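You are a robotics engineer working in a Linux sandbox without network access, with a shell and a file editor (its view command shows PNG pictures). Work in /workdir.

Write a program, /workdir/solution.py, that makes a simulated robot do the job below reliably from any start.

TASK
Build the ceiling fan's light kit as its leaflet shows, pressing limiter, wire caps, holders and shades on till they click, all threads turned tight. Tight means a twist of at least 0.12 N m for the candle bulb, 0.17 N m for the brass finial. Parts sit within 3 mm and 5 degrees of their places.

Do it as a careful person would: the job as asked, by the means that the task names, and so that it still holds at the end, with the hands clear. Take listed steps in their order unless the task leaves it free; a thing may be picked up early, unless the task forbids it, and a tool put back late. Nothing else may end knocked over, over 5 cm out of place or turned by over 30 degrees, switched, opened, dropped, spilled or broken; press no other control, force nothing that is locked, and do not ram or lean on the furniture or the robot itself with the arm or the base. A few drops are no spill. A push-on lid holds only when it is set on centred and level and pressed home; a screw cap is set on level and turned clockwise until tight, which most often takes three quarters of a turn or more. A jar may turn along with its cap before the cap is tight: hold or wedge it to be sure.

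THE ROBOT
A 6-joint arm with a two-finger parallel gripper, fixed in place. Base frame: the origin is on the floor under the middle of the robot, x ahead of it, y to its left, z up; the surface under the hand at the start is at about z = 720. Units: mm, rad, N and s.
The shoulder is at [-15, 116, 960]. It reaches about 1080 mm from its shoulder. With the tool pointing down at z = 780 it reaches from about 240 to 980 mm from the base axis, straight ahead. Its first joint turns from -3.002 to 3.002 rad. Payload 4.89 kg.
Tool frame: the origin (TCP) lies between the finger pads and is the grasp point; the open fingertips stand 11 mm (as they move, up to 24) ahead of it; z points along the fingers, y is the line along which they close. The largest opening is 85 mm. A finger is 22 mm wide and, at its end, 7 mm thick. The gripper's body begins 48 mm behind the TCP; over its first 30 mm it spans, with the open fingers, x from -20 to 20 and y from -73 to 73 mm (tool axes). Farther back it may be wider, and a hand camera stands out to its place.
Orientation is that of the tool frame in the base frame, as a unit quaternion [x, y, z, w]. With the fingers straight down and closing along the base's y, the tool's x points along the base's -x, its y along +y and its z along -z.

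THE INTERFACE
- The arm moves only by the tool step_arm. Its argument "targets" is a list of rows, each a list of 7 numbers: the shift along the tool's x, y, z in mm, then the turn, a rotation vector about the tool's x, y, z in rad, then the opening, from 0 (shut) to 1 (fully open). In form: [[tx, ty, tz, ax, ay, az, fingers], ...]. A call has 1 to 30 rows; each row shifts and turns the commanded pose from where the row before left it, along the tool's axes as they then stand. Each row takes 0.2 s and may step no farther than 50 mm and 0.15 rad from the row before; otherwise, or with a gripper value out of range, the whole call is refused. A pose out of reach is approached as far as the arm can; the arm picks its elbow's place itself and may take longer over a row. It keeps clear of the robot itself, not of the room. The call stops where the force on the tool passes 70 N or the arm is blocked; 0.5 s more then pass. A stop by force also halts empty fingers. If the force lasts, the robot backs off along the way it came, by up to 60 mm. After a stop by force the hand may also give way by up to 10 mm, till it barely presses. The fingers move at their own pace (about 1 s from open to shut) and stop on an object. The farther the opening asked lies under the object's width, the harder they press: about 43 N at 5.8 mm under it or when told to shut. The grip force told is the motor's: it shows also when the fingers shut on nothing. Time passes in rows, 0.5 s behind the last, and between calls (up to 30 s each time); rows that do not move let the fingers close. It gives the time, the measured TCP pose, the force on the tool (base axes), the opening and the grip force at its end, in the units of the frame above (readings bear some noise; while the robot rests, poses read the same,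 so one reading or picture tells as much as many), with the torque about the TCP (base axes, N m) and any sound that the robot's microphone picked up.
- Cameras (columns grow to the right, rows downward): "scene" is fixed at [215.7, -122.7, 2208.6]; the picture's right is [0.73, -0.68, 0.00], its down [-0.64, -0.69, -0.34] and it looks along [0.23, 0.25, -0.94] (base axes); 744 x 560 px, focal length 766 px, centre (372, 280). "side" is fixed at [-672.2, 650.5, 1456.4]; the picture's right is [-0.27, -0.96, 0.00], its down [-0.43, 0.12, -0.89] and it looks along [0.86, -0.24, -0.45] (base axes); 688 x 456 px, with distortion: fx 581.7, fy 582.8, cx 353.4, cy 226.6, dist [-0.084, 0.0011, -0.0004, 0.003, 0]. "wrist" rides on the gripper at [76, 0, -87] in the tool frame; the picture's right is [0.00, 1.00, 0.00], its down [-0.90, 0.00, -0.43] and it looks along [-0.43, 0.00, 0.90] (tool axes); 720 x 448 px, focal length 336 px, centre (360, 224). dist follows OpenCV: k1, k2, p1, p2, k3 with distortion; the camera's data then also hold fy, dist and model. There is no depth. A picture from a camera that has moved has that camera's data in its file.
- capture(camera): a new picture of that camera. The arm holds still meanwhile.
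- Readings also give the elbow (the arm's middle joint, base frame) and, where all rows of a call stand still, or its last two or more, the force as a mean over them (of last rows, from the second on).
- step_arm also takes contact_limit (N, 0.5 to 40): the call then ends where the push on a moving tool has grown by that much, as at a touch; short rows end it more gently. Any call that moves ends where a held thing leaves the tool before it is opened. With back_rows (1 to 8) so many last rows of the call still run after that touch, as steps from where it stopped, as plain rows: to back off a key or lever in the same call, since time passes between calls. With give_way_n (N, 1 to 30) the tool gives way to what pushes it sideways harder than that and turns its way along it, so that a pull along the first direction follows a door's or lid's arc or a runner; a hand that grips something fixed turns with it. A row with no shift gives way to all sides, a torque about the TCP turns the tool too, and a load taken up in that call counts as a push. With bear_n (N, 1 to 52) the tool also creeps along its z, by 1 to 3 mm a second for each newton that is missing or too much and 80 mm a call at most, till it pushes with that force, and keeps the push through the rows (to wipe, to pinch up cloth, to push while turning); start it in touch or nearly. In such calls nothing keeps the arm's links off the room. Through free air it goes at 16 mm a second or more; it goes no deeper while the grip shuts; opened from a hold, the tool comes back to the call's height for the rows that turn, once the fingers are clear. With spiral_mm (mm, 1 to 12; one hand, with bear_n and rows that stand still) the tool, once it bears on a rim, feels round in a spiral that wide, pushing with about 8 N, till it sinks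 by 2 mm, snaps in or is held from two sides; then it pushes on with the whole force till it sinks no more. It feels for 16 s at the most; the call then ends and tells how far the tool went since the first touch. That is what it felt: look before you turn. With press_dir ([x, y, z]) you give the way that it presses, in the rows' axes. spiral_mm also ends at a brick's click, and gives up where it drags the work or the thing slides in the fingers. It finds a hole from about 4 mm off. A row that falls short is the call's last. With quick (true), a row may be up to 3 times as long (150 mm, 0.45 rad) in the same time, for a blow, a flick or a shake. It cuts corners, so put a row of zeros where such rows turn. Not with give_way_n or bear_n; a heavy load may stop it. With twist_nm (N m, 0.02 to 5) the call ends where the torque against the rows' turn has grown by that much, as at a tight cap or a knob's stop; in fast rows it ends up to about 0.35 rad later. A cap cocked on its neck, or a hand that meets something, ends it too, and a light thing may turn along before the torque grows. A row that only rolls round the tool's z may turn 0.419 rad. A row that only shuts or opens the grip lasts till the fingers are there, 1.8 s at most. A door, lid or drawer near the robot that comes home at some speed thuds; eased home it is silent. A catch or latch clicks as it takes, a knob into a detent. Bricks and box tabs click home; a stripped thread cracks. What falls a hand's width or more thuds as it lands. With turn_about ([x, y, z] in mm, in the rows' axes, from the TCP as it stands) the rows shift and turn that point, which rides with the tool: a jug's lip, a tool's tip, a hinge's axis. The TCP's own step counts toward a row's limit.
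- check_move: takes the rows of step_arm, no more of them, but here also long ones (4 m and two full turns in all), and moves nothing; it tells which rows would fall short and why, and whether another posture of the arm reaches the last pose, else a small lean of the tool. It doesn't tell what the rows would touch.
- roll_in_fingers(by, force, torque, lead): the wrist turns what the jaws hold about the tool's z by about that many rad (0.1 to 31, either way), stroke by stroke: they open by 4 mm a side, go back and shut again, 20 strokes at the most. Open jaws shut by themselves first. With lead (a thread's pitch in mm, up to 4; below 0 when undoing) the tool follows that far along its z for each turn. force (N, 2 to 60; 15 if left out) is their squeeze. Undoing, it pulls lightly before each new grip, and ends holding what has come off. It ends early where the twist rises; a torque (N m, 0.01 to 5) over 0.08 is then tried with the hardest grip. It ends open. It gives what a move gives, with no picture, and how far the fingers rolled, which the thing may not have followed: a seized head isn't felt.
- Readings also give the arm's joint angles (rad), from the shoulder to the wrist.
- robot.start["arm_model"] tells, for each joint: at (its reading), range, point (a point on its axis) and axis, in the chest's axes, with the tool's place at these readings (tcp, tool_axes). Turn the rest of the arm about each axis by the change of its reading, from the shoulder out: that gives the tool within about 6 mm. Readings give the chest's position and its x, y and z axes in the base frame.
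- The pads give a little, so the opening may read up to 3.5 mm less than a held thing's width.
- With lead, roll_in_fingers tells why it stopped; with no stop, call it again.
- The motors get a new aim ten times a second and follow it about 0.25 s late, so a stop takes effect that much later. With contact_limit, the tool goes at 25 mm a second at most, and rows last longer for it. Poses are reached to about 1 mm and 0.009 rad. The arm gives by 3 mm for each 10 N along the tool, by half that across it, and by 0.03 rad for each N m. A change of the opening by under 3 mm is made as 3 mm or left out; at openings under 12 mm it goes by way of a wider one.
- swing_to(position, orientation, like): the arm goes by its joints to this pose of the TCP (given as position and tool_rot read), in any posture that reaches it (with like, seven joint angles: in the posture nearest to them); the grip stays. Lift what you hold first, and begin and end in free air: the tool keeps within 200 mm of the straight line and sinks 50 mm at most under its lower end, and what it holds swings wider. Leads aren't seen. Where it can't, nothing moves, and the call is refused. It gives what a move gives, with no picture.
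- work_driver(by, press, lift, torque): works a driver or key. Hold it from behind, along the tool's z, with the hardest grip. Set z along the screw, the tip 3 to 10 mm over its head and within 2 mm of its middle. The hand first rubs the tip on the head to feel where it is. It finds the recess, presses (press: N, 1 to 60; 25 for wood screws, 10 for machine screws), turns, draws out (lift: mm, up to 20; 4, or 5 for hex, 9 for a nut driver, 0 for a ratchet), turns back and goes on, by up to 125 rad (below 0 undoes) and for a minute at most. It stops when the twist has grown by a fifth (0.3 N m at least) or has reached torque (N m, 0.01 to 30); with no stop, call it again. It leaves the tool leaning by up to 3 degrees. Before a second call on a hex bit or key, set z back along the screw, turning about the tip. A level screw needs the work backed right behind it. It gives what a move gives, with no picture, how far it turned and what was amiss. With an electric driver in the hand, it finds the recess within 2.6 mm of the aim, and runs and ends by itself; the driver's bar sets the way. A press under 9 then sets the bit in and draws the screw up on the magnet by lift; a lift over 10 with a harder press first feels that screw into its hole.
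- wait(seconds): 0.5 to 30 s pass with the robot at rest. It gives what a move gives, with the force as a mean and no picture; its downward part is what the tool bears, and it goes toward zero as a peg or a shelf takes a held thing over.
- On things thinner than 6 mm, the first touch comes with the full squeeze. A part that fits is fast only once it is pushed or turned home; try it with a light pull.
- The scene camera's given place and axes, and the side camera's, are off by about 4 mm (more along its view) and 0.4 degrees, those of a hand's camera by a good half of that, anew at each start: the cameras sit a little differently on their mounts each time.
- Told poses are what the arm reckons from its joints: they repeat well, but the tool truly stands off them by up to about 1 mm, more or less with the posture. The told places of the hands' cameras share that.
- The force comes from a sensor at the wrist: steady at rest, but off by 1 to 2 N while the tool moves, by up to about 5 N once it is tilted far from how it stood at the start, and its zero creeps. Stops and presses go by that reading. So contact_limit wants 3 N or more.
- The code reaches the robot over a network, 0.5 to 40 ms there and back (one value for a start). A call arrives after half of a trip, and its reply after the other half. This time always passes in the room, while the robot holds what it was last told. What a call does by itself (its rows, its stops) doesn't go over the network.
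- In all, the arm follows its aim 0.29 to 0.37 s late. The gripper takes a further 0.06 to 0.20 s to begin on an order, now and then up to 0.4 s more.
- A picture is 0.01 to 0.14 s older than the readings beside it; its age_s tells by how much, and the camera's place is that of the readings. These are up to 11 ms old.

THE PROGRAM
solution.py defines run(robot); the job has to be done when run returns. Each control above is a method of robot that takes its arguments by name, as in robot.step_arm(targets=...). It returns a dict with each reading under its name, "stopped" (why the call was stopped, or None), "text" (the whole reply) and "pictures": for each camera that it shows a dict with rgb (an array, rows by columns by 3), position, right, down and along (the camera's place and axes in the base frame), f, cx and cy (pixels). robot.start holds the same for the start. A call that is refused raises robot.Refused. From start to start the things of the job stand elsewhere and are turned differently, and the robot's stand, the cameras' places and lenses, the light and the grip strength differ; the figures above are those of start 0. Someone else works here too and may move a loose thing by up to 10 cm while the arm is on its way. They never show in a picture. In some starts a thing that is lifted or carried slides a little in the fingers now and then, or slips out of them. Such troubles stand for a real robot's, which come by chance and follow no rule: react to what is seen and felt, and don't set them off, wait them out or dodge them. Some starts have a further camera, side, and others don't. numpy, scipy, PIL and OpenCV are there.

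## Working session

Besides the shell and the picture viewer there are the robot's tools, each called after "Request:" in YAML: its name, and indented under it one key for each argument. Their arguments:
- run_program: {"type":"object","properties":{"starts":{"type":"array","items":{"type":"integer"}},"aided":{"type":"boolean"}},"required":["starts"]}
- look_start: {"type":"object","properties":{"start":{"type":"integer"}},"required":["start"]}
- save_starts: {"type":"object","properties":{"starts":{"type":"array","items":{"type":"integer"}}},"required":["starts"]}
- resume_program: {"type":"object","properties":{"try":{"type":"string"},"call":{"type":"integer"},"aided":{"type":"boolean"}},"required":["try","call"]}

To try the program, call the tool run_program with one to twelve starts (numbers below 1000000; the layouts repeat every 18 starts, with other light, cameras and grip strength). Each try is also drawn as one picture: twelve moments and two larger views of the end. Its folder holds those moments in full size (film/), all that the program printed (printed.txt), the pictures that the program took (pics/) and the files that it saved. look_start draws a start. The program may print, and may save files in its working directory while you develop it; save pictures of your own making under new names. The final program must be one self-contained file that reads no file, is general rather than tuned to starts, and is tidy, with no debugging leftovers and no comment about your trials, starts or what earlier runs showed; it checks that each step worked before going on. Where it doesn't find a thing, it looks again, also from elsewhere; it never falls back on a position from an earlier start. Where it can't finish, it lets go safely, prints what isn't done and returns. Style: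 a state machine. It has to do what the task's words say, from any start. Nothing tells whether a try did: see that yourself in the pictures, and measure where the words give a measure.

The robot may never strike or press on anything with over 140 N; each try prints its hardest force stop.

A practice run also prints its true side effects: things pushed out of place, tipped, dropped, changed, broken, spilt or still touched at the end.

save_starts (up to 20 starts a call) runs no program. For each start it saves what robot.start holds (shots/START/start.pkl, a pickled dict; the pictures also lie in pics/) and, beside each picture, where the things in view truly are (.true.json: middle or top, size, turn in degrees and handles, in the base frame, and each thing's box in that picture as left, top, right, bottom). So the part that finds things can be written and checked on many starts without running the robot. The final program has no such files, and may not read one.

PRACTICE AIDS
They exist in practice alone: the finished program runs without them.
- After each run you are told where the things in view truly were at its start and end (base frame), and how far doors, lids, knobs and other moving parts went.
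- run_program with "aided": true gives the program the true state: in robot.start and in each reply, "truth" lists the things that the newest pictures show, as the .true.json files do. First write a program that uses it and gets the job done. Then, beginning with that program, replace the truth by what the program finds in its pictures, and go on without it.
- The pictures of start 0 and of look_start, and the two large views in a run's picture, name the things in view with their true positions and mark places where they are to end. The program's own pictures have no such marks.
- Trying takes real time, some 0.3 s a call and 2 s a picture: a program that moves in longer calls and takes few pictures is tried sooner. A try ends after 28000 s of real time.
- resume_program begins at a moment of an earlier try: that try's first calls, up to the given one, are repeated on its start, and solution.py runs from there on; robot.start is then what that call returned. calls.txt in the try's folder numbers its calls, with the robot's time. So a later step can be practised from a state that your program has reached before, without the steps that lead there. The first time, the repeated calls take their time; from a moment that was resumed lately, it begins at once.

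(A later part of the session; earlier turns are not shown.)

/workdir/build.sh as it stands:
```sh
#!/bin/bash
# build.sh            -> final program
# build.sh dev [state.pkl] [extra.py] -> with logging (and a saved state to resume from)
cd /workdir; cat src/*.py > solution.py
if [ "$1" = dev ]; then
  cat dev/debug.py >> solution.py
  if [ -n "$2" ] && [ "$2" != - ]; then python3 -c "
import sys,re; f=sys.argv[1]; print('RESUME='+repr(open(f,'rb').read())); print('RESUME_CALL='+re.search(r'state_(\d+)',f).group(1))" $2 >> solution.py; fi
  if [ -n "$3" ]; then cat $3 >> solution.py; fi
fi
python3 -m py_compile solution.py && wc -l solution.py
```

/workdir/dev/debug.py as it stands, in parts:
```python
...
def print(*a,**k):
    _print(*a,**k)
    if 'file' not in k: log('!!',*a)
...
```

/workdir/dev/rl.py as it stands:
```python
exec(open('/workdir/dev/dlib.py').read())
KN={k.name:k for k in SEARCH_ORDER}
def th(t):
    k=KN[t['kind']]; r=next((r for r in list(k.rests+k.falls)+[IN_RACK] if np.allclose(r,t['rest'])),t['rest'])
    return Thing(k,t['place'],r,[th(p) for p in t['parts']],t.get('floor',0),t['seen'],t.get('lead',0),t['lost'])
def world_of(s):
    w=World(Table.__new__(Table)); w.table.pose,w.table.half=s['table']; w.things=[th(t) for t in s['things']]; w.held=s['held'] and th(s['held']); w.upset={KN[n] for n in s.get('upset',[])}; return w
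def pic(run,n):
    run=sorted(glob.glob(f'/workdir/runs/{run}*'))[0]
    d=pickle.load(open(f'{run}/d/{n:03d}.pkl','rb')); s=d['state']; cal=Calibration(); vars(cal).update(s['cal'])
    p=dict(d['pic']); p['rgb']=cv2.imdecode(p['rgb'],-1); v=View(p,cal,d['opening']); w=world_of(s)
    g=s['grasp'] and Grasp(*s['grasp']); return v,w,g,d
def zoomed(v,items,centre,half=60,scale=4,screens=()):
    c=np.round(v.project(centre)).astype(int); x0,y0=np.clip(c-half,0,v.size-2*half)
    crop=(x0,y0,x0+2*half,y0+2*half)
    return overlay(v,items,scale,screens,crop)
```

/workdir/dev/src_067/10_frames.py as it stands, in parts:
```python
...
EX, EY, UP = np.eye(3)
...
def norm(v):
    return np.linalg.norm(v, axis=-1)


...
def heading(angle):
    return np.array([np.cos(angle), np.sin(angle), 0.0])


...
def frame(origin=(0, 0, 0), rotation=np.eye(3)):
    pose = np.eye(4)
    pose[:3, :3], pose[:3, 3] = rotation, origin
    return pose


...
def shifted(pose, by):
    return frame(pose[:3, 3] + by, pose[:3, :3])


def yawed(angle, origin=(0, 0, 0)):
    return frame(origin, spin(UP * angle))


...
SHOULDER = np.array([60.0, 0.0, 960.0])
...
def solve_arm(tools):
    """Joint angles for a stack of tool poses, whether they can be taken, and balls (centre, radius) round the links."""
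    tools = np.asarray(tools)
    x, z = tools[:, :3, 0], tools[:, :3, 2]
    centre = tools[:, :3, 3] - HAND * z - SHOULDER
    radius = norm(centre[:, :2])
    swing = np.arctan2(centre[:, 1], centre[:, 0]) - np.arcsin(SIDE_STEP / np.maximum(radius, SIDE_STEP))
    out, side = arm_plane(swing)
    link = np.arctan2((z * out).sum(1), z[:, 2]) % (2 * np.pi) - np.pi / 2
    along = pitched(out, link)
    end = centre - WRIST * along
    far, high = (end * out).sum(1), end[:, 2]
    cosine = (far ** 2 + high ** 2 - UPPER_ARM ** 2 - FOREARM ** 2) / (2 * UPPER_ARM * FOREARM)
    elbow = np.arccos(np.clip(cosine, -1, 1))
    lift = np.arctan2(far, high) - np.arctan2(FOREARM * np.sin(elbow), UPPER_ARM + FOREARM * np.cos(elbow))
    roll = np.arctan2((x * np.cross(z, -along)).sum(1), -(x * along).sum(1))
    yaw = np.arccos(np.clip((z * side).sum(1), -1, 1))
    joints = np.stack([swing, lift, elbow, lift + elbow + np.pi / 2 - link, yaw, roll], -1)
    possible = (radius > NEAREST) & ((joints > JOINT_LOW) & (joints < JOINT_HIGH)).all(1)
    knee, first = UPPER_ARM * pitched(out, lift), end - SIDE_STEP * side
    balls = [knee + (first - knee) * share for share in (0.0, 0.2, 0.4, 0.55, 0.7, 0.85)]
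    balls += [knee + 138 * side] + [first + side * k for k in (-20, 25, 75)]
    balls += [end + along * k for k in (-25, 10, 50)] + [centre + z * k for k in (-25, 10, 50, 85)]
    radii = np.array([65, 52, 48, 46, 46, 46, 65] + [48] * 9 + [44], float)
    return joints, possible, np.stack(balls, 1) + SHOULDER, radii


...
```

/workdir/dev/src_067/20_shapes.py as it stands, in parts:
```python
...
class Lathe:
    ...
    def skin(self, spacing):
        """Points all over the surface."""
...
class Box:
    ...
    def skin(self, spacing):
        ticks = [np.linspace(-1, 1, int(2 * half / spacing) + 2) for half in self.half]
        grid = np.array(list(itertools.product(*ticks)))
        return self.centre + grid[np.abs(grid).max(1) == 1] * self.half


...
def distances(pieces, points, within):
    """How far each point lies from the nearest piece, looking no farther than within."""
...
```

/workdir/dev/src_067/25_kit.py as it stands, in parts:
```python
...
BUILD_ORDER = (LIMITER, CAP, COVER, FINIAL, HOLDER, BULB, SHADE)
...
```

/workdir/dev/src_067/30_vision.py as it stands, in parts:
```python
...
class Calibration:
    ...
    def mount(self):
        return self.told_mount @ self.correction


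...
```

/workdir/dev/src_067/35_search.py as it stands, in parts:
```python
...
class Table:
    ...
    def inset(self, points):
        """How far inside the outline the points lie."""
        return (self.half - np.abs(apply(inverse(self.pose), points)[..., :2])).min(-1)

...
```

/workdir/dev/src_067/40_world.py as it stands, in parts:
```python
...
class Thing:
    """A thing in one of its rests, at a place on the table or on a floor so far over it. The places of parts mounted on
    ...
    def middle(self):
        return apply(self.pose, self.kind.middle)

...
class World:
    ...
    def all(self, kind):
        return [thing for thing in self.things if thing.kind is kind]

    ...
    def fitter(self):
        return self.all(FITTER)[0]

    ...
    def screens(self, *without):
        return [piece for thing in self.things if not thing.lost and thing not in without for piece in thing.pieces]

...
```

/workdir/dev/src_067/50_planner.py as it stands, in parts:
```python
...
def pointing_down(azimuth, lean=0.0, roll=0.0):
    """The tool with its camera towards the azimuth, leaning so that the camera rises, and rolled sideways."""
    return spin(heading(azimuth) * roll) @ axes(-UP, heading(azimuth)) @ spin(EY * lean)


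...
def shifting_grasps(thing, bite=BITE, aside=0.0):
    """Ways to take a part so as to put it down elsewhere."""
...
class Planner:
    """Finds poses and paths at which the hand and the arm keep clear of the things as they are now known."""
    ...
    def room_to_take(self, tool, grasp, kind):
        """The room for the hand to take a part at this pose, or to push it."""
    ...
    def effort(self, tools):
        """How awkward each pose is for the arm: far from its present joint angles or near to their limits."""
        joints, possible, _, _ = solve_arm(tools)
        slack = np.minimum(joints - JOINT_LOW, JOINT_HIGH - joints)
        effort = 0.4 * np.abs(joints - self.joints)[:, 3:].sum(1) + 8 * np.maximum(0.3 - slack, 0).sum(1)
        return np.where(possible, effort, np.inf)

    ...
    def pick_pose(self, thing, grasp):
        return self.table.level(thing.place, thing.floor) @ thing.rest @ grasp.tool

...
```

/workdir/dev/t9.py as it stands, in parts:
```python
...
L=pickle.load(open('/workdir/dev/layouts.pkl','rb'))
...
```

```bash
cd /workdir && cat /tmp/t55.out | cut -c1-160; cat /tmp/t76.out | cut -c1-120; cat dev/t55.py; cat dev/t76.py; cat dev/t9.py
```

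```text
0 limiter 0 s [h iter 90>0 w24 lean 42>-48] seat
1 limiter 1 s [h iter 90>0 w18 lean 58>-32] seat
2 limiter 1 s [h iter 180>90 w24 lean 42>-48] [h iter 90>0 w24 lean 42>-48] seat
3 wire cap 6 s [h  cap 180>96 w14 lean 44>-40] seat
4 cover 0 s [h over 11>0 w24 lean -11>0] seat
5 cover 0 s [h over 21>0 w24 lean 21>0] seat
6 cover 13 s [h over 143>51 w5 lean -23>70] SETBACK
7 cover 9 s [h over 180>51 w5 lean -60>70] SETBACK
8 finial 1 s [h nial 114>90 w24 lean 24>0] seat
9 finial 7 s [h nial 180>90 w24 lean 50>-40] seat
10 limiter 2 s [h iter 90>90 w18 lean 16>16] [h iter 90>0 w24 lean 42>-48] seat
11 limiter 1 s [h iter 90>0 w18 lean 42>-48] seat
12 limiter 1 s [h iter 180>90 w24 lean -34>56] [h iter 90>0 w24 lean 42>-48] seat
13 wire cap 6 s [h  cap 180>96 w14 lean 44>-40] seat
14 cover 0 s [h over 11>0 w24 lean -11>0] seat
15 cover 0 s [h over 21>0 w24 lean 21>0] seat
16 cover 10 s [h over 143>51 w5 lean -43>70] SETBACK
17 cover 13 s [h over 180>51 w5 lean -60>70] SETBACK
18 finial 1 s [h nial 114>90 w24 lean 32>8] seat
19 finial 7 s [h nial 180>90 w24 lean 58>-32] seat
20 limiter 2 s [h iter 90>90 w18 lean -16>-16] [h iter 90>0 w24 lean -34>56] seat
21 limiter 2 s [h iter 90>90 w18 lean 42>-48] [h iter 90>0 w24 lean 42>-48] seat
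22 limiter 3 s [h iter 180>90 w24 lean 50>-40] [h iter 90>0 w18 lean -34>56] seat
23 wire cap 6 s [h  cap 180>96 w14 lean 44>-40] seat
24 cover 0 s [h over 11>0 w24 lean -11>0] seat
25 cover 22 s push SETBACK
26 cover 15 s [h over 143>51 w5 lean -63>70] SETBACK
27 cover 11 s [h over 180>51 w5 lean -60>70] SETBACK
28 finial 2 s [h nial 114>114 w34 lean 0>0] [h nial 114>90 w24 lean 24>0] seat
29 finial 6 s [h nial 180>90 w24 lean 58>-32] seat
30 limiter 1 s [h iter 90>0 w24 lean 42>-48] seat
31 limiter 4 s [h iter 90>90 w18 lean 50>-40] [h iter 90>0 w24 lean 42>-48] seat
32 limiter 2 s [h iter 180>90 w24 lean 42>-48] [h iter 90>0 w18 lean 42>-48] seat
33 wire cap 5 s [h  cap 180>96 w14 lean 44>-40] seat
34 cover 7 s SETBACK
35 cover 12 s push SETBACK
36 cover 10 s [h over 143>51 w5 lean -36>70] SETBACK
37 cover 12 s [h over 180>51 w5 lean -60>70] SETBACK
38 finial 2 s [h nial 114>114 w34 lean 0>0] [h nial 114>90 w24 lean 24>0] seat
39 finial 16 s [h nial 180>90 w24 lean 50>-40] seat
0 cover 2 s [h over 143>51 w5 lean -34>70] seat
1 cover 1 s [h over 143>51 w5 lean -23>70] seat
2 cover 1 s [h over 143>51 w5 lean -23>70] seat
3 cover 1 s [h over 180>51 w5 lean -60>70] seat
4 cover 0 s [h over 143>51 w5 lean -27>70] seat
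5 cover 2 s [h over 143>51 w5 lean -28>70] seat
6 cover 1 s [h over 143>51 w5 lean -23>70] seat
7 cover 2 s [h over 180>51 w5 lean -60>70] seat
8 cover 1 s [h over 143>51 w5 lean -28>70] seat
9 cover 1 s [h over 143>51 w5 lean -36>70] seat
10 cover 2 s [h over 143>51 w5 lean -27>70] seat
11 cover 0 s [h over 180>51 w5 lean -60>70] seat
12 cover 1 s [h over 143>51 w5 lean -36>70] seat
13 cover 1 s [h over 143>51 w5 lean -28>70] seat
14 cover 0 s [h over 143>51 w5 lean -23>70] seat
15 cover 1 s [h over 180>51 w5 lean -60>70] seat
# dry runs with one fallen part at a random place
exec(open('/workdir/dev/t9.py').read().split("if __name__")[0])
np.set_printoptions(precision=1,suppress=True)
for seed in range(*map(int,sys.argv[1:3])):
    rng=np.random.default_rng(seed); s=rng.choice(sorted(L)); w=world_of(L[s])
    kind,rest=[(k,r) for k in BUILD_ORDER for r in k.falls][seed%10]
    for k in BUILD_ORDER[:BUILD_ORDER.index(kind)]:
        w.things=[t for t in w.things if t.kind is not k]; w.fitter.parts+=[Thing(k,frame(p+UP*k.mount.home)) for p in k.mount.places]
    t=w.all(kind)[rng.integers(kind.count)]; w.things=[q for q in w.things if q.kind is not kind or q is t]; old=t.place; t.rest=rest
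    for _ in range(200):
        t.place=shifted(old@yawed(rng.uniform(0,7)),heading(rng.uniform(0,7))*rng.uniform(0,120)); pts=skin(t.pieces,4)
        if distances(w.screens(t),pts,80).min()>3 and w.table.inset(pts).min()>10 and norm(t.middle[:2]-SHOULDER[:2])<1000: break
    pose=frame((400,350,1050),pointing_down(np.pi)); out=[]; T0=time.time(); place=kind.mount.places[0]
    for _ in range(5):
        try: tg,g,goal=next_move(w,pose,kind,place)
        except Setback as e: out.append('SETBACK'); break
        if goal=='seat': out.append('seat'); break
        P=Planner(w,pose,tg); tool=P.pick_pose(tg,g)
        if g.push is not None: tg.place=shifted(tg.place,tool[:3,:3]@g.push); out.append('push'); continue
        if Planner(w,pose).path(P.way_out(tool,-tool[:3,2]*LEAD_IN)[-1],85) is None: out.append('NOPATH')
        pose=P.way_out(tool,UP*25,g.load(tg.kind))[-1]; w.things.remove(tg); P=Planner(w,pose)
        new,tn=P.parking(tg,replace(g,tight=False),goal=='handy') or P.parking(tg,g,False); t2=new.pose@tn@g.tool
        if P.path(P.way_out(t2,UP*25,g.load(tg.kind))[-1],g.width,g.load(tg.kind)) is None: out.append('NOPATH2')
        pose=P.way_out(t2,-t2[:3,2]*LEAD_IN)[-1]; w.things.append(new)
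        ln=lambda T:round(np.sign(T[2,0])*angle_between(T[:3,2],-UP)/DEG); tl=lambda q:round(angle_between(q.rest[:3,2],UP)/DEG)
        out.append(f"[{goal[0]} {tg.kind.name[-4:]} {tl(tg)}>{tl(new)} w{g.width:.0f} lean {ln(tool)}>{ln(t2)}]")
    else: out.append('LOOP')
    print(seed,kind.name,round(time.time()-T0),'s',*out,flush=True)
# dry runs with one fallen part at a random place
exec(open('/workdir/dev/t9.py').read().split("if __name__")[0])
np.set_printoptions(precision=1,suppress=True)
for seed in range(*map(int,sys.argv[1:3])):
    rng=np.random.default_rng(seed); s=rng.choice(sorted(L)); w=world_of(L[s])
    kind,rest=COVER,COVER.falls[2+(seed%4==3)]
    for k in BUILD_ORDER[:BUILD_ORDER.index(kind)]:
        w.things=[t for t in w.things if t.kind is not k]; w.fitter.parts+=[Thing(k,frame(p+UP*k.mount.home)) for p in k.mount.places]
    t=w.all(kind)[rng.integers(kind.count)]; w.things=[q for q in w.things if q.kind is not kind or q is t]; old=t.place; t.rest=rest
    for _ in range(200):
        t.place=shifted(old@yawed(rng.uniform(0,7)),heading(rng.uniform(0,7))*rng.uniform(0,120)); pts=skin(t.pieces,4)
        if distances(w.screens(t),pts,80).min()>3 and w.table.inset(pts).min()>10 and norm(t.middle[:2]-SHOULDER[:2])<1000: break
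    pose=frame((400,350,1050),pointing_down(np.pi)); out=[]; T0=time.time(); place=kind.mount.places[0]
    for _ in range(3):
        try: tg,g,goal=next_move(w,pose,kind,place)
        except Setback as e: out.append('SETBACK'); break
        if goal=='seat': out.append('seat'); break
        P=Planner(w,pose,tg); tool=P.pick_pose(tg,g)
        if g.push is not None: tg.place=shifted(tg.place,tool[:3,:3]@g.push); out.append('push'); continue
        if Planner(w,pose).path(P.way_out(tool,-tool[:3,2]*LEAD_IN)[-1],85) is None: out.append('NOPATH')
        pose=P.way_out(tool,UP*25,g.load(tg.kind))[-1]; w.things.remove(tg); P=Planner(w,pose)
        new,tn=P.parking(tg,replace(g,tight=False),goal=='handy') or P.parking(tg,g,False); t2=new.pose@tn@g.tool
        if P.path(P.way_out(t2,UP*25,g.load(tg.kind))[-1],g.width,g.load(tg.kind)) is None: out.append('NOPATH2')
        pose=P.way_out(t2,-t2[:3,2]*LEAD_IN)[-1]; w.things.append(replace(new.settled(),lost=False))
        ln=lambda T:round(np.sign(T[2,0])*angle_between(T[:3,2],-UP)/DEG); tl=lambda q:round(angle_between(q.rest[:3,2],UP)/DEG)
        out.append(f"[{goal[0]} {tg.kind.name[-4:]} {tl(tg)}>{tl(new)} w{g.width:.0f} lean {ln(tool)}>{ln(t2)}]")
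    else: out.append('LOOP')
    print(seed,kind.name,round(time.time()-T0),'s',*out,flush=True)
# offline dry run of the planner: t9.py "code" layouts...
exec(open('/workdir/dev/rl.py').read())
L=pickle.load(open('/workdir/dev/layouts.pkl','rb'))
def dry(W,s):
    pose=frame((400,350,1050),pointing_down(np.pi)); log=[]; T0=time.time()
    def go(P,goal,*a):
        if P.path(goal,*a) is None: log.append('NOPATH')
    for kind in BUILD_ORDER:
        F=W.fitter
        for place in sorted(kind.mount.places,key=lambda p:-norm(apply(F.place,p)[:2])):
            for attempt in range(7):
                stage='plan'
                try:
                    th,g,goal=next_move(W,pose,kind,place); k=th.kind
                    P=Planner(W,pose,th); tool=P.pick_pose(th,g); r1=P.room_to_take(tool,g,k); stage='to pick'
                    go(Planner(W,pose),P.way_out(tool,-tool[:3,2]*LEAD_IN)[-1],85); pose=P.way_out(tool,UP*25,g.load(k))[-1]; W.things.remove(th); P=Planner(W,pose)
                    stage='carry'
                    if goal=='seat':
                        t2=F.place@P.seating(kind,g,place)@g.tool; r2=P.access(t2,g,kind,UP*kind.mount.clear)
                        go(P,P.way_out(t2,UP*kind.mount.clear,g.load(kind))[-1],g.width,g.load(kind)); pose=P.way_out(t2,-t2[:3,2]*LEAD_IN)[-1]; stage='fix'
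                        F.parts.append(Thing(kind,frame(place+UP*kind.mount.home))); fx=kind.fixing
                        if isinstance(fx,Snap) and not fx.held: pose=Planner(W,pose).hover(P.from_above(apply(F.place,place+UP*(kind.mount.rest+fx.top)),fx.opening,fx.opening))
                        if isinstance(fx,Thread): pose=Planner(W,pose).hover(P.from_above(apply(F.place,place+UP*(kind.mount.rest+fx.tips)),g.opening,g.width,2.0))
                        if min(r1,r2)<1.5: log.append(f'{kind.name[-4:]}({r1:.0f},{r2:.0f})')
                        break
                    new,tn=P.parking(th,replace(g,tight=False),goal=='handy') or P.parking(th,g,False); t2=new.pose@tn@g.tool; go(P,P.way_out(t2,UP*25,g.load(k))[-1],g.width,g.load(k)); pose=P.way_out(t2,-t2[:3,2]*LEAD_IN)[-1]
                    W.things.append(new); log.append(f'{goal[0]}-{k.name[-4:]}')
                except Setback as e:
                    log.append(f'SETBACK {kind.name} {stage} {e}'); break
            else: log.append('LOOP '+kind.name)
    print(s,round(time.time()-T0),*log,flush=True)
if __name__=='__main__':
    exec(sys.argv[1])
    for s in map(int,sys.argv[2:]):
        if s in L: dry(world_of(L[s]),s)
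```

```bash
cd /workdir && cat > dev/t77.py <<'EOF'
exec(open('/workdir/dev/t9.py').read().split("if __name")[0])
np.set_printoptions(precision=1,suppress=True)
for seed in (25,34,35):
    rng=np.random.default_rng(seed); s=rng.choice(sorted(L)); w=world_of(L[s])
    kind,rest=[(k,r) for k in BUILD_ORDER for r in k.falls][seed%10]
    for k in BUILD_ORDER[:BUILD_ORDER.index(kind)]:
        w.things=[t for t in w.things if t.kind is not k]; w.fitter.parts+=[Thing(k,frame(p+UP*k.mount.home)) for p in k.mount.places]
    t=w.all(kind)[rng.integers(kind.count)]; w.things=[q for q in w.things if q.kind is not kind or q is t]; old=t.place; t.rest=rest
    for _ in range(200):
        t.place=shifted(old@yawed(rng.uniform(0,7)),heading(rng.uniform(0,7))*rng.uniform(0,120)); pts=skin(t.pieces,4)
        if distances(w.screens(t),pts,80).min()>3 and w.table.inset(pts).min()>10 and norm(t.middle[:2]-SHOULDER[:2])<1000: break
    pose=frame((400,350,1050),pointing_down(np.pi))
    P=Planner(w,pose,t)
    gs=shifting_grasps(t)
    print(seed,s,t.middle,'reach',norm(t.middle[:2]-SHOULDER[:2]),len(gs),'possible',np.isfinite(P.effort([P.pick_pose(t,g) for g in gs])).sum())
    print(sorted([(round(distances(q.pieces,pts,200).min()),q.kind.name) for q in w.things if q is not t])[:4])
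    print([round(max(P.room_to_take(P.pick_pose(t,g),g,kind),-99)) for g in gs])
EOF
python3 dev/t77.py
```

```text
25 16 [873.3 365.8 762.6] reach 891.8181579184569 24 possible 0
[(59, 'leaflet'), (97, 'bulb'), (108, 'bulb'), (114, 'fitter')]
[-99, -99, -99, -99, -99, -99, -99, -99, -99, -99, -99, -99, -99, -99, -99, -99, -99, -99, -99, -99, -99, -99, -99, -99]
34 1 [979.1 -83.8 756.5] reach 922.8674353486043 24 possible 0
[(12, 'holder'), (73, 'bulb'), (82, 'bulb'), (82, 'holder')]
[-99, -99, -99, -99, -99, -99, -99, -99, -99, -99, -99, -99, -99, -99, -99, -99, -99, -99, -99, -99, -99, -99, -99, -99]
35 3 [985.  281.1 762. ] reach 966.8144897070591 24 possible 0
[(133, 'holder'), (140, 'leaflet'), (146, 'bulb'), (200, 'bulb')]
[-99, -99, -99, -99, -99, -99, -99, -99, -99, -99, -99, -99, -99, -99, -99, -99, -99, -99, -99, -99, -99, -99, -99, -99]
```

```bash
cd /workdir && ./build.sh && md5sum solution.py && cp solution.py dev/final_068.py && grep -n "open(\|pickle\|truth\|import os\|RESUME" solution.py; df -h /workdir | tail -1; free -m
```

```text
2341 solution.py
fe34cd63e165289ce7a19f120da5cf34  solution.py
/dev/vda        252G   13G   69G  16% /
               total        used        free      shared  buff/cache   available
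Mem:            3984         422        3475          13         365        3562
Swap:              0           0           0
```

Request:
run_program:
  starts: [84,85,86,87,88,89,90,91]

```text
start 84: the program ran to its end; ended at 1867 s after 929 calls; force stops 0; side effects: none; picture: runs/068_start84/film.png
truly, at the start (base frame, mm): fan light fitter middle [594.0, 311.0, 791.0], turned -45.0 degrees; hub cover middle [909.0, 350.0, 747.0], turned -153.0 degrees; shade holder middle [630.0, 111.0, 730.0], turned -46.0 degrees; candle bulb middle [907.0, -79.0, 738.0], turned 95.0 degrees; glass shade middle [470.0, 744.0, 768.0], turned 131.0 degrees; shade holder middle [697.0, 25.0, 730.0], turned 48.0 degrees; candle bulb middle [698.0, 400.0, 738.0], turned -50.0 degrees; glass shade middle [487.0, 536.0, 768.0], turned -125.0 degrees; shade holder middle [794.0, -38.0, 730.0], turned -124.0 degrees; candle bulb middle [844.0, 258.0, 738.0], turned -32.0 degrees; glass shade middle [390.0, 366.0, 768.0], turned 156.0 degrees; shade holder middle [1055.0, 56.0, 730.0], turned -165.0 degrees; candle bulb middle [983.0, 198.0, 738.0], turned 139.0 degrees; glass shade middle [260.0, 675.0, 768.0], turned -53.0 degrees; wire cap middle [441.0, 458.0, 727.0], turned -41.0 degrees; wire cap middle [573.0, 138.0, 727.0], turned 118.0 degrees
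truly, at the end (base frame, mm): fan light fitter middle [596.0, 310.0, 791.0], turned -49.0 degrees; hub cover middle [596.0, 311.0, 821.0], turned -148.0 degrees; shade holder middle [708.0, 303.0, 796.0], turned 143.0 degrees; candle bulb middle [603.0, 422.0, 848.0], turned -177.0 degrees; glass shade middle [589.0, 199.0, 838.0], turned 48.0 degrees; shade holder middle [603.0, 422.0, 796.0], turned 101.0 degrees; candle bulb middle [589.0, 199.0, 848.0], turned -108.0 degrees; glass shade middle [603.0, 422.0, 838.0], turned -123.0 degrees; shade holder middle [589.0, 199.0, 796.0], turned -139.0 degrees; candle bulb middle [484.0, 318.0, 848.0], turned 136.0 degrees; glass shade middle [708.0, 303.0, 838.0], turned -117.0 degrees; shade holder middle [484.0, 318.0, 796.0], turned 165.0 degrees; candle bulb middle [708.0, 303.0, 848.0], turned -42.0 degrees; glass shade middle [484.0, 318.0, 838.0], turned 159.0 degrees; wire cap middle [568.0, 313.0, 807.0], turned -165.0 degrees; wire cap middle [597.0, 338.0, 807.0], turned 79.0 degrees
The light kit is built.

start 85: the program ran to its end; ended at 2120 s after 1075 calls; force stops 0; side effects: none; picture: runs/068_start85/film.png
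truly, at the start (base frame, mm): fan light fitter middle [670.0, 200.0, 791.0], turned 124.0 degrees; hub cover middle [925.0, 14.0, 747.0], turned -44.0 degrees; shade holder middle [699.0, -37.0, 730.0], turned -55.0 degrees; candle bulb middle [886.0, 101.0, 736.0], turned 47.0 degrees; glass shade middle [486.0, 527.0, 768.0], turned -129.0 degrees; shade holder middle [744.0, -113.0, 730.0], turned -121.0 degrees; candle bulb middle [769.0, 14.0, 771.0], turned -88.0 degrees; glass shade middle [568.0, 409.0, 768.0], turned -33.0 degrees; shade holder middle [820.0, -170.0, 730.0], turned -175.0 degrees; candle bulb middle [1095.0, 77.0, 738.0], turned 113.0 degrees; glass shade middle [427.0, 237.0, 768.0], turned -48.0 degrees; shade holder middle [940.0, -239.0, 730.0], turned -77.0 degrees; candle bulb middle [972.0, 111.0, 738.0], turned -93.0 degrees; glass shade middle [305.0, 481.0, 768.0], turned -169.0 degrees; wire cap middle [828.0, 242.0, 727.0], turned -138.0 degrees; wire cap middle [446.0, 368.0, 727.0], turned -111.0 degrees
truly, at the end (base frame, mm): fan light fitter middle [672.0, 202.0, 791.0], turned 123.0 degrees; hub cover middle [672.0, 202.0, 821.0], turned -35.0 degrees; shade holder middle [781.0, 178.0, 796.0], turned 107.0 degrees; candle bulb middle [648.0, 92.0, 848.0], turned -86.0 degrees; glass shade middle [696.0, 311.0, 838.0], turned 55.0 degrees; shade holder middle [696.0, 311.0, 796.0], turned -87.0 degrees; candle bulb middle [781.0, 178.0, 848.0], turned 61.0 degrees; glass shade middle [562.0, 225.0, 838.0], turned -100.0 degrees; shade holder middle [648.0, 92.0, 796.0], turned 153.0 degrees; candle bulb middle [562.0, 225.0, 848.0], turned -161.0 degrees; glass shade middle [781.0, 178.0, 838.0], turned 121.0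 degrees; shade holder middle [562.0, 225.0, 796.0], turned -150.0 degrees; candle bulb middle [696.0, 311.0, 848.0], turned 86.0 degrees; glass shade middle [648.0, 92.0, 838.0], turned -69.0 degrees; wire cap middle [699.0, 195.0, 807.0], turned -93.0 degrees; wire cap middle [667.0, 175.0, 807.0], turned -138.0 degrees
limiter: it does not go into its seat
shade: the part slipped out of the fingers
The light kit is built.

start 86: the program ran to its end; ended at 1911 s after 933 calls; force stops 0; side effects: none; picture: runs/068_start86/film.png
truly, at the start (base frame, mm): fan light fitter middle [703.0, 190.0, 791.0], turned 67.0 degrees; hub cover middle [897.0, -23.0, 747.0], turned -45.0 degrees; shade holder middle [558.0, 68.0, 730.0], turned -127.0 degrees; candle bulb middle [1021.0, 34.0, 738.0], turned 73.0 degrees; glass shade middle [401.0, 573.0, 768.0], turned -97.0 degrees; shade holder middle [1026.0, -102.0, 730.0], turned -80.0 degrees; candle bulb middle [792.0, -144.0, 738.0], turned 143.0 degrees; glass shade middle [522.0, 327.0, 768.0], turned 40.0 degrees; shade holder middle [945.0, -219.0, 730.0], turned -136.0 degrees; candle bulb middle [673.0, -93.0, 738.0], turned -111.0 degrees; glass shade middle [395.0, 230.0, 768.0], turned -35.0 degrees; shade holder middle [786.0, -203.0, 730.0], turned 144.0 degrees; candle bulb middle [879.0, -271.0, 738.0], turned -22.0 degrees; glass shade middle [248.0, 364.0, 768.0], turned 116.0 degrees; wire cap middle [626.0, 35.0, 727.0], turned -44.0 degrees; wire cap middle [585.0, -16.0, 727.0], turned -101.0 degrees
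truly, at the end (base frame, mm): fan light fitter middle [704.0, 191.0, 791.0], turned 64.0 degrees; hub cover middle [704.0, 190.0, 821.0], turned -30.0 degrees; shade holder middle [810.0, 227.0, 796.0], turned 172.0 degrees; candle bulb middle [668.0, 297.0, 848.0], turned 82.0 degrees; glass shade middle [668.0, 297.0, 838.0], turned -72.0 degrees; shade holder middle [598.0, 155.0, 796.0], turned -70.0 degrees; candle bulb middle [740.0, 85.0, 848.0], turned -99.0 degrees; glass shade middle [810.0, 227.0, 838.0], turned -46.0 degrees; shade holder middle [668.0, 297.0, 796.0], turned 96.0 degrees; candle bulb middle [810.0, 227.0, 848.0], turned -77.0 degrees; glass shade middle [740.0, 85.0, 838.0], turned -45.0 degrees; shade holder middle [740.0, 85.0, 796.0], turned 20.0 degrees; candle bulb middle [598.0, 155.0, 848.0], turned -114.0 degrees; glass shade middle [598.0, 155.0, 838.0], turned 166.0 degrees; wire cap middle [712.0, 165.0, 807.0], turned -56.0 degrees; wire cap middle [678.0, 182.0, 807.0], turned -146.0 degrees
The light kit is built.

start 87: the program ran to its end; ended at 1778 s after 858 calls; force stops 0; side effects: none; picture: runs/068_start87/film.png
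truly, at the start (base frame, mm): fan light fitter middle [660.0, 220.0, 791.0], turned -47.0 degrees; hub cover middle [1030.0, -2.0, 747.0], turned -29.0 degrees; shade holder middle [529.0, 123.0, 730.0], turned 147.0 degrees; candle bulb middle [837.0, 153.0, 738.0], turned -14.0 degrees; glass shade middle [559.0, 512.0, 768.0], turned 139.0 degrees; shade holder middle [750.0, -60.0, 730.0], turned -45.0 degrees; candle bulb middle [996.0, -122.0, 738.0], turned 131.0 degrees; glass shade middle [462.0, 426.0, 768.0], turned -47.0 degrees; shade holder middle [854.0, -221.0, 730.0], turned 134.0 degrees; candle bulb middle [894.0, -118.0, 738.0], turned -158.0 degrees; glass shade middle [405.0, 251.0, 768.0], turned -178.0 degrees; shade holder middle [941.0, -182.0, 730.0], turned -148.0 degrees; candle bulb middle [975.0, 172.0, 738.0], turned -148.0 degrees; glass shade middle [255.0, 388.0, 768.0], turned 93.0 degrees; wire cap middle [638.0, 1.0, 727.0], turned -14.0 degrees; wire cap middle [806.0, 324.0, 727.0], turned 78.0 degrees
truly, at the end (base frame, mm): fan light fitter middle [661.0, 221.0, 791.0], turned -50.0 degrees; hub cover middle [660.0, 221.0, 821.0], turned -7.0 degrees; shade holder middle [772.0, 211.0, 796.0], turned -68.0 degrees; candle bulb middle [650.0, 110.0, 848.0], turned -96.0 degrees; glass shade middle [650.0, 110.0, 838.0], turned -51.0 degrees; shade holder middle [671.0, 333.0, 796.0], turned 141.0 degrees; candle bulb middle [671.0, 333.0, 848.0], turned -179.0 degrees; glass shade middle [671.0, 333.0, 838.0], turned -47.0 degrees; shade holder middle [650.0, 110.0, 796.0], turned -45.0 degrees; candle bulb middle [549.0, 231.0, 848.0], turned 143.0 degrees; glass shade middle [772.0, 211.0, 838.0], turned 17.0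 degrees; shade holder middle [549.0, 231.0, 796.0], turned 156.0 degrees; candle bulb middle [772.0, 211.0, 848.0], turned -118.0 degrees; glass shade middle [549.0, 231.0, 838.0], turned -9.0 degrees; wire cap middle [662.0, 249.0, 807.0], turned 54.0 degrees; wire cap middle [633.0, 225.0, 807.0], turned -116.0 degrees
The light kit is built.

start 88: the program ran to its end; ended at 1946 s after 947 calls; force stops 0; side effects: none; picture: runs/068_start88/film.png
truly, at the start (base frame, mm): fan light fitter middle [559.0, 346.0, 791.0], turned -45.0 degrees; hub cover middle [872.0, 321.0, 747.0], turned -66.0 degrees; shade holder middle [575.0, 155.0, 730.0], turned -37.0 degrees; candle bulb middle [895.0, -118.0, 738.0], turned 10.0 degrees; glass shade middle [282.0, 699.0, 768.0], turned 11.0 degrees; shade holder middle [630.0, 77.0, 730.0], turned 1.0 degrees; candle bulb middle [822.0, 106.0, 736.0], turned 31.0 degrees; glass shade middle [412.0, 597.0, 768.0], turned 143.0 degrees; shade holder middle [718.0, 38.0, 730.0], turned -41.0 degrees; candle bulb middle [695.0, 462.0, 738.0], turned 43.0 degrees; glass shade middle [346.0, 404.0, 768.0], turned 123.0 degrees; shade holder middle [940.0, 33.0, 730.0], turned -136.0 degrees; candle bulb middle [963.0, 211.0, 738.0], turned -166.0 degrees; glass shade middle [183.0, 547.0, 768.0], turned -22.0 degrees; wire cap middle [488.0, 479.0, 727.0], turned 137.0 degrees; wire cap middle [440.0, 470.0, 727.0], turned 35.0 degrees
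truly, at the end (base frame, mm): fan light fitter middle [559.0, 346.0, 791.0], turned -46.0 degrees; hub cover middle [559.0, 346.0, 821.0], turned -49.0 degrees; shade holder middle [447.0, 347.0, 796.0], turned 169.0 degrees; candle bulb middle [447.0, 347.0, 848.0], turned -179.0 degrees; glass shade middle [447.0, 347.0, 838.0], turned -85.0 degrees; shade holder middle [671.0, 345.0, 796.0], turned -92.0 degrees; candle bulb middle [558.0, 234.0, 848.0], turned -45.0 degrees; glass shade middle [560.0, 458.0, 838.0], turned 157.0 degrees; shade holder middle [560.0, 458.0, 796.0], turned 1.0 degrees; candle bulb middle [560.0, 458.0, 848.0], turned 64.0 degrees; glass shade middle [671.0, 345.0, 838.0], turned -56.0 degrees; shade holder middle [558.0, 234.0, 796.0], turned 85.0 degrees; candle bulb middle [671.0, 345.0, 848.0], turned -48.0 degrees; glass shade middle [558.0, 234.0, 838.0], turned 120.0 degrees; wire cap middle [558.0, 374.0, 807.0], turned 84.0 degrees; wire cap middle [531.0, 347.0, 807.0], turned -157.0 degrees
The light kit is built.

start 89: the program ran to its end; ended at 1938 s after 944 calls; force stops 0; side effects: none; picture: runs/068_start89/film.png
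truly, at the start (base frame, mm): fan light fitter middle [665.0, 241.0, 791.0], turned -45.0 degrees; hub cover middle [1021.0, 161.0, 747.0], turned 158.0 degrees; shade holder middle [689.0, 57.0, 730.0], turned 52.0 degrees; candle bulb middle [858.0, 122.0, 738.0], turned 55.0 degrees; glass shade middle [536.0, 571.0, 768.0], turned 22.0 degrees; shade holder middle [752.0, -20.0, 730.0], turned -24.0 degrees; candle bulb middle [949.0, 64.0, 738.0], turned 135.0 degrees; glass shade middle [653.0, 475.0, 768.0], turned 36.0 degrees; shade holder middle [874.0, 251.0, 730.0], turned 67.0 degrees; candle bulb middle [1015.0, -86.0, 738.0], turned -153.0 degrees; glass shade middle [465.0, 325.0, 768.0], turned -55.0 degrees; shade holder middle [1114.0, -25.0, 730.0], turned -34.0 degrees; candle bulb middle [860.0, -114.0, 738.0], turned -138.0 degrees; glass shade middle [303.0, 577.0, 768.0], turned 68.0 degrees; wire cap middle [553.0, 403.0, 727.0], turned -37.0 degrees; wire cap middle [745.0, 356.0, 727.0], turned 165.0 degrees
truly, at the end (base frame, mm): fan light fitter middle [662.0, 238.0, 791.0], turned -48.0 degrees; hub cover middle [662.0, 238.0, 821.0], turned 157.0 degrees; shade holder middle [774.0, 232.0, 796.0], turned -139.0 degrees; candle bulb middle [774.0, 232.0, 848.0], turned -57.0 degrees; glass shade middle [655.0, 127.0, 838.0], turned -174.0 degrees; shade holder middle [655.0, 127.0, 796.0], turned 166.0 degrees; candle bulb middle [669.0, 350.0, 848.0], turned -174.0 degrees; glass shade middle [669.0, 350.0, 838.0], turned 57.0 degrees; shade holder middle [669.0, 350.0, 796.0], turned -161.0 degrees; candle bulb middle [550.0, 245.0, 848.0], turned -167.0 degrees; glass shade middle [774.0, 232.0, 838.0], turned 134.0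 degrees; shade holder middle [550.0, 245.0, 796.0], turned 85.0 degrees; candle bulb middle [655.0, 127.0, 848.0], turned -114.0 degrees; glass shade middle [550.0, 245.0, 838.0], turned -41.0 degrees; wire cap middle [634.0, 241.0, 807.0], turned -132.0 degrees; wire cap middle [663.0, 266.0, 807.0], turned 47.0 degrees
The light kit is built.

start 90: the program ran to its end; ended at 1760 s after 856 calls; force stops 0; side effects: none; picture: runs/068_start90/film.png
truly, at the start (base frame, mm): fan light fitter middle [511.0, 313.0, 791.0], turned -48.0 degrees; hub cover middle [853.0, 213.0, 747.0], turned 170.0 degrees; shade holder middle [558.0, 105.0, 730.0], turned -49.0 degrees; candle bulb middle [645.0, 464.0, 738.0], turned 163.0 degrees; glass shade middle [304.0, 694.0, 768.0], turned -138.0 degrees; shade holder middle [609.0, -7.0, 730.0], turned -41.0 degrees; candle bulb middle [649.0, 213.0, 738.0], turned 171.0 degrees; glass shade middle [414.0, 591.0, 768.0], turned 175.0 degrees; shade holder middle [858.0, -130.0, 730.0], turned -92.0 degrees; candle bulb middle [759.0, 275.0, 738.0], turned 9.0 degrees; glass shade middle [330.0, 449.0, 768.0], turned -42.0 degrees; shade holder middle [888.0, 43.0, 730.0], turned 15.0 degrees; candle bulb middle [684.0, 16.0, 738.0], turned 127.0 degrees; glass shade middle [216.0, 565.0, 768.0], turned 152.0 degrees; wire cap middle [409.0, 211.0, 727.0], turned 26.0 degrees; wire cap middle [441.0, 190.0, 727.0], turned 64.0 degrees
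truly, at the end (base frame, mm): fan light fitter middle [511.0, 310.0, 791.0], turned -51.0 degrees; hub cover middle [511.0, 310.0, 821.0], turned -175.0 degrees; shade holder middle [622.0, 298.0, 796.0], turned 151.0 degrees; candle bulb middle [622.0, 298.0, 848.0], turned -59.0 degrees; glass shade middle [400.0, 322.0, 838.0], turned 135.0 degrees; shade holder middle [523.0, 421.0, 796.0], turned 4.0 degrees; candle bulb middle [400.0, 322.0, 848.0], turned -144.0 degrees; glass shade middle [523.0, 421.0, 838.0], turned 174.0 degrees; shade holder middle [400.0, 322.0, 796.0], turned -157.0 degrees; candle bulb middle [523.0, 421.0, 848.0], turned 92.0 degrees; glass shade middle [622.0, 298.0, 838.0], turned 153.0 degrees; shade holder middle [499.0, 199.0, 796.0], turned -27.0 degrees; candle bulb middle [499.0, 199.0, 848.0], turned -76.0 degrees; glass shade middle [499.0, 199.0, 838.0], turned -63.0 degrees; wire cap middle [484.0, 314.0, 807.0], turned -164.0 degrees; wire cap middle [513.0, 338.0, 807.0], turned 59.0 degrees
The light kit is built.

start 91: the program ran to its end; ended at 1896 s after 920 calls; force stops 0; side effects: none; picture: runs/068_start91/film.png
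truly, at the start (base frame, mm): fan light fitter middle [602.0, 127.0, 791.0], turned -43.0 degrees; hub cover middle [861.0, -58.0, 747.0], turned -45.0 degrees; shade holder middle [619.0, -102.0, 730.0], turned -61.0 degrees; candle bulb middle [775.0, -23.0, 736.0], turned -122.0 degrees; glass shade middle [410.0, 512.0, 768.0], turned 180.0 degrees; shade holder middle [943.0, -165.0, 730.0], turned 133.0 degrees; candle bulb middle [889.0, 43.0, 738.0], turned -145.0 degrees; glass shade middle [481.0, 314.0, 768.0], turned 47.0 degrees; shade holder middle [727.0, -203.0, 730.0], turned -20.0 degrees; candle bulb middle [822.0, 111.0, 738.0], turned 56.0 degrees; glass shade middle [371.0, 170.0, 768.0], turned -45.0 degrees; shade holder middle [986.0, -260.0, 730.0], turned 129.0 degrees; candle bulb middle [970.0, 79.0, 738.0], turned 140.0 degrees; glass shade middle [239.0, 334.0, 768.0], turned -149.0 degrees; wire cap middle [746.0, 73.0, 727.0], turned 3.0 degrees; wire cap middle [734.0, 181.0, 727.0], turned 34.0 degrees
truly, at the end (base frame, mm): fan light fitter middle [602.0, 128.0, 791.0], turned -44.0 degrees; hub cover middle [602.0, 128.0, 821.0], turned -38.0 degrees; shade holder middle [714.0, 130.0, 796.0], turned -87.0 degrees; candle bulb middle [604.0, 16.0, 848.0], turned -42.0 degrees; glass shade middle [490.0, 126.0, 838.0], turned 67.0 degrees; shade holder middle [604.0, 16.0, 796.0], turned -29.0 degrees; candle bulb middle [600.0, 240.0, 848.0], turned 77.0 degrees; glass shade middle [714.0, 130.0, 838.0], turned -45.0 degrees; shade holder middle [600.0, 240.0, 796.0], turned 51.0 degrees; candle bulb middle [714.0, 130.0, 848.0], turned -52.0 degrees; glass shade middle [600.0, 240.0, 838.0], turned -61.0 degrees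; shade holder middle [490.0, 126.0, 796.0], turned 147.0 degrees; candle bulb middle [490.0, 126.0, 848.0], turned -118.0 degrees; glass shade middle [604.0, 16.0, 838.0], turned -31.0 degrees; wire cap middle [601.0, 155.0, 807.0], turned 58.0 degrees; wattage limiter middle [620.0, 110.0, 805.0], turned -44.0 degrees
The light kit is built.
```

View /workdir/runs/068_start85/film.png

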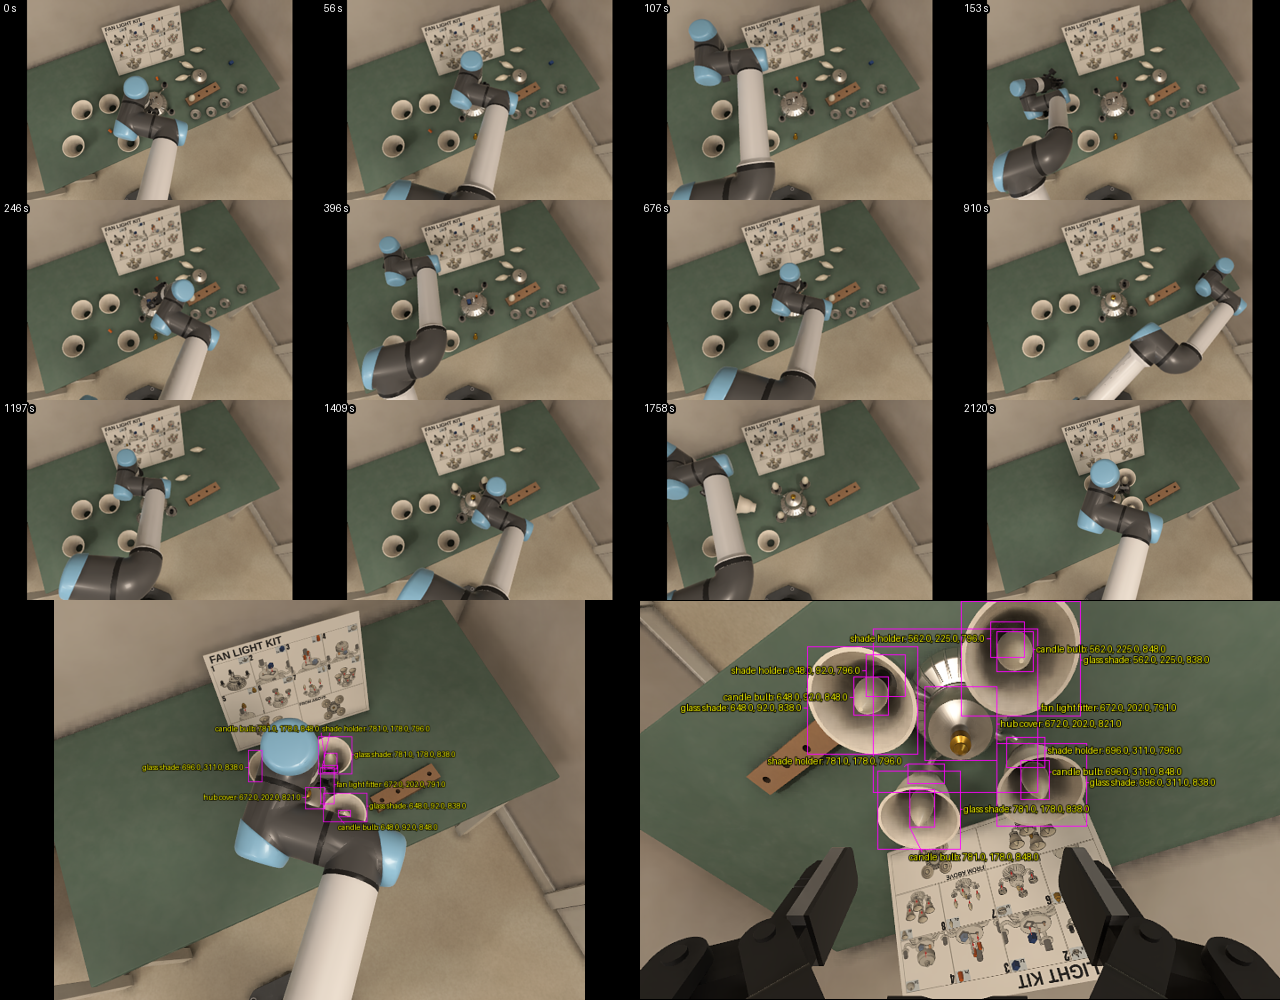

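```bash
cd /workdir; ls runs/068_start85 runs/068_start85/film; head -5 runs/068_start85/calls.txt | cut -c1-250
```

```text
runs/068_start85:
calls.txt
film
film.png
pics
printed.txt
solution.py

runs/068_start85/film:
00_0s.png
01_56s.png
02_107s.png
03_153s.png
04_246s.png
05_396s.png
06_676s.png
07_910s.png
08_1197s.png
09_1409s.png
10_1758s.png
11_2120s.png
1 0.1 s check_move
2 4.5 s step_arm
3 4.6 s capture
4 4.6 s check_move
5 7.6 s step_arm
```

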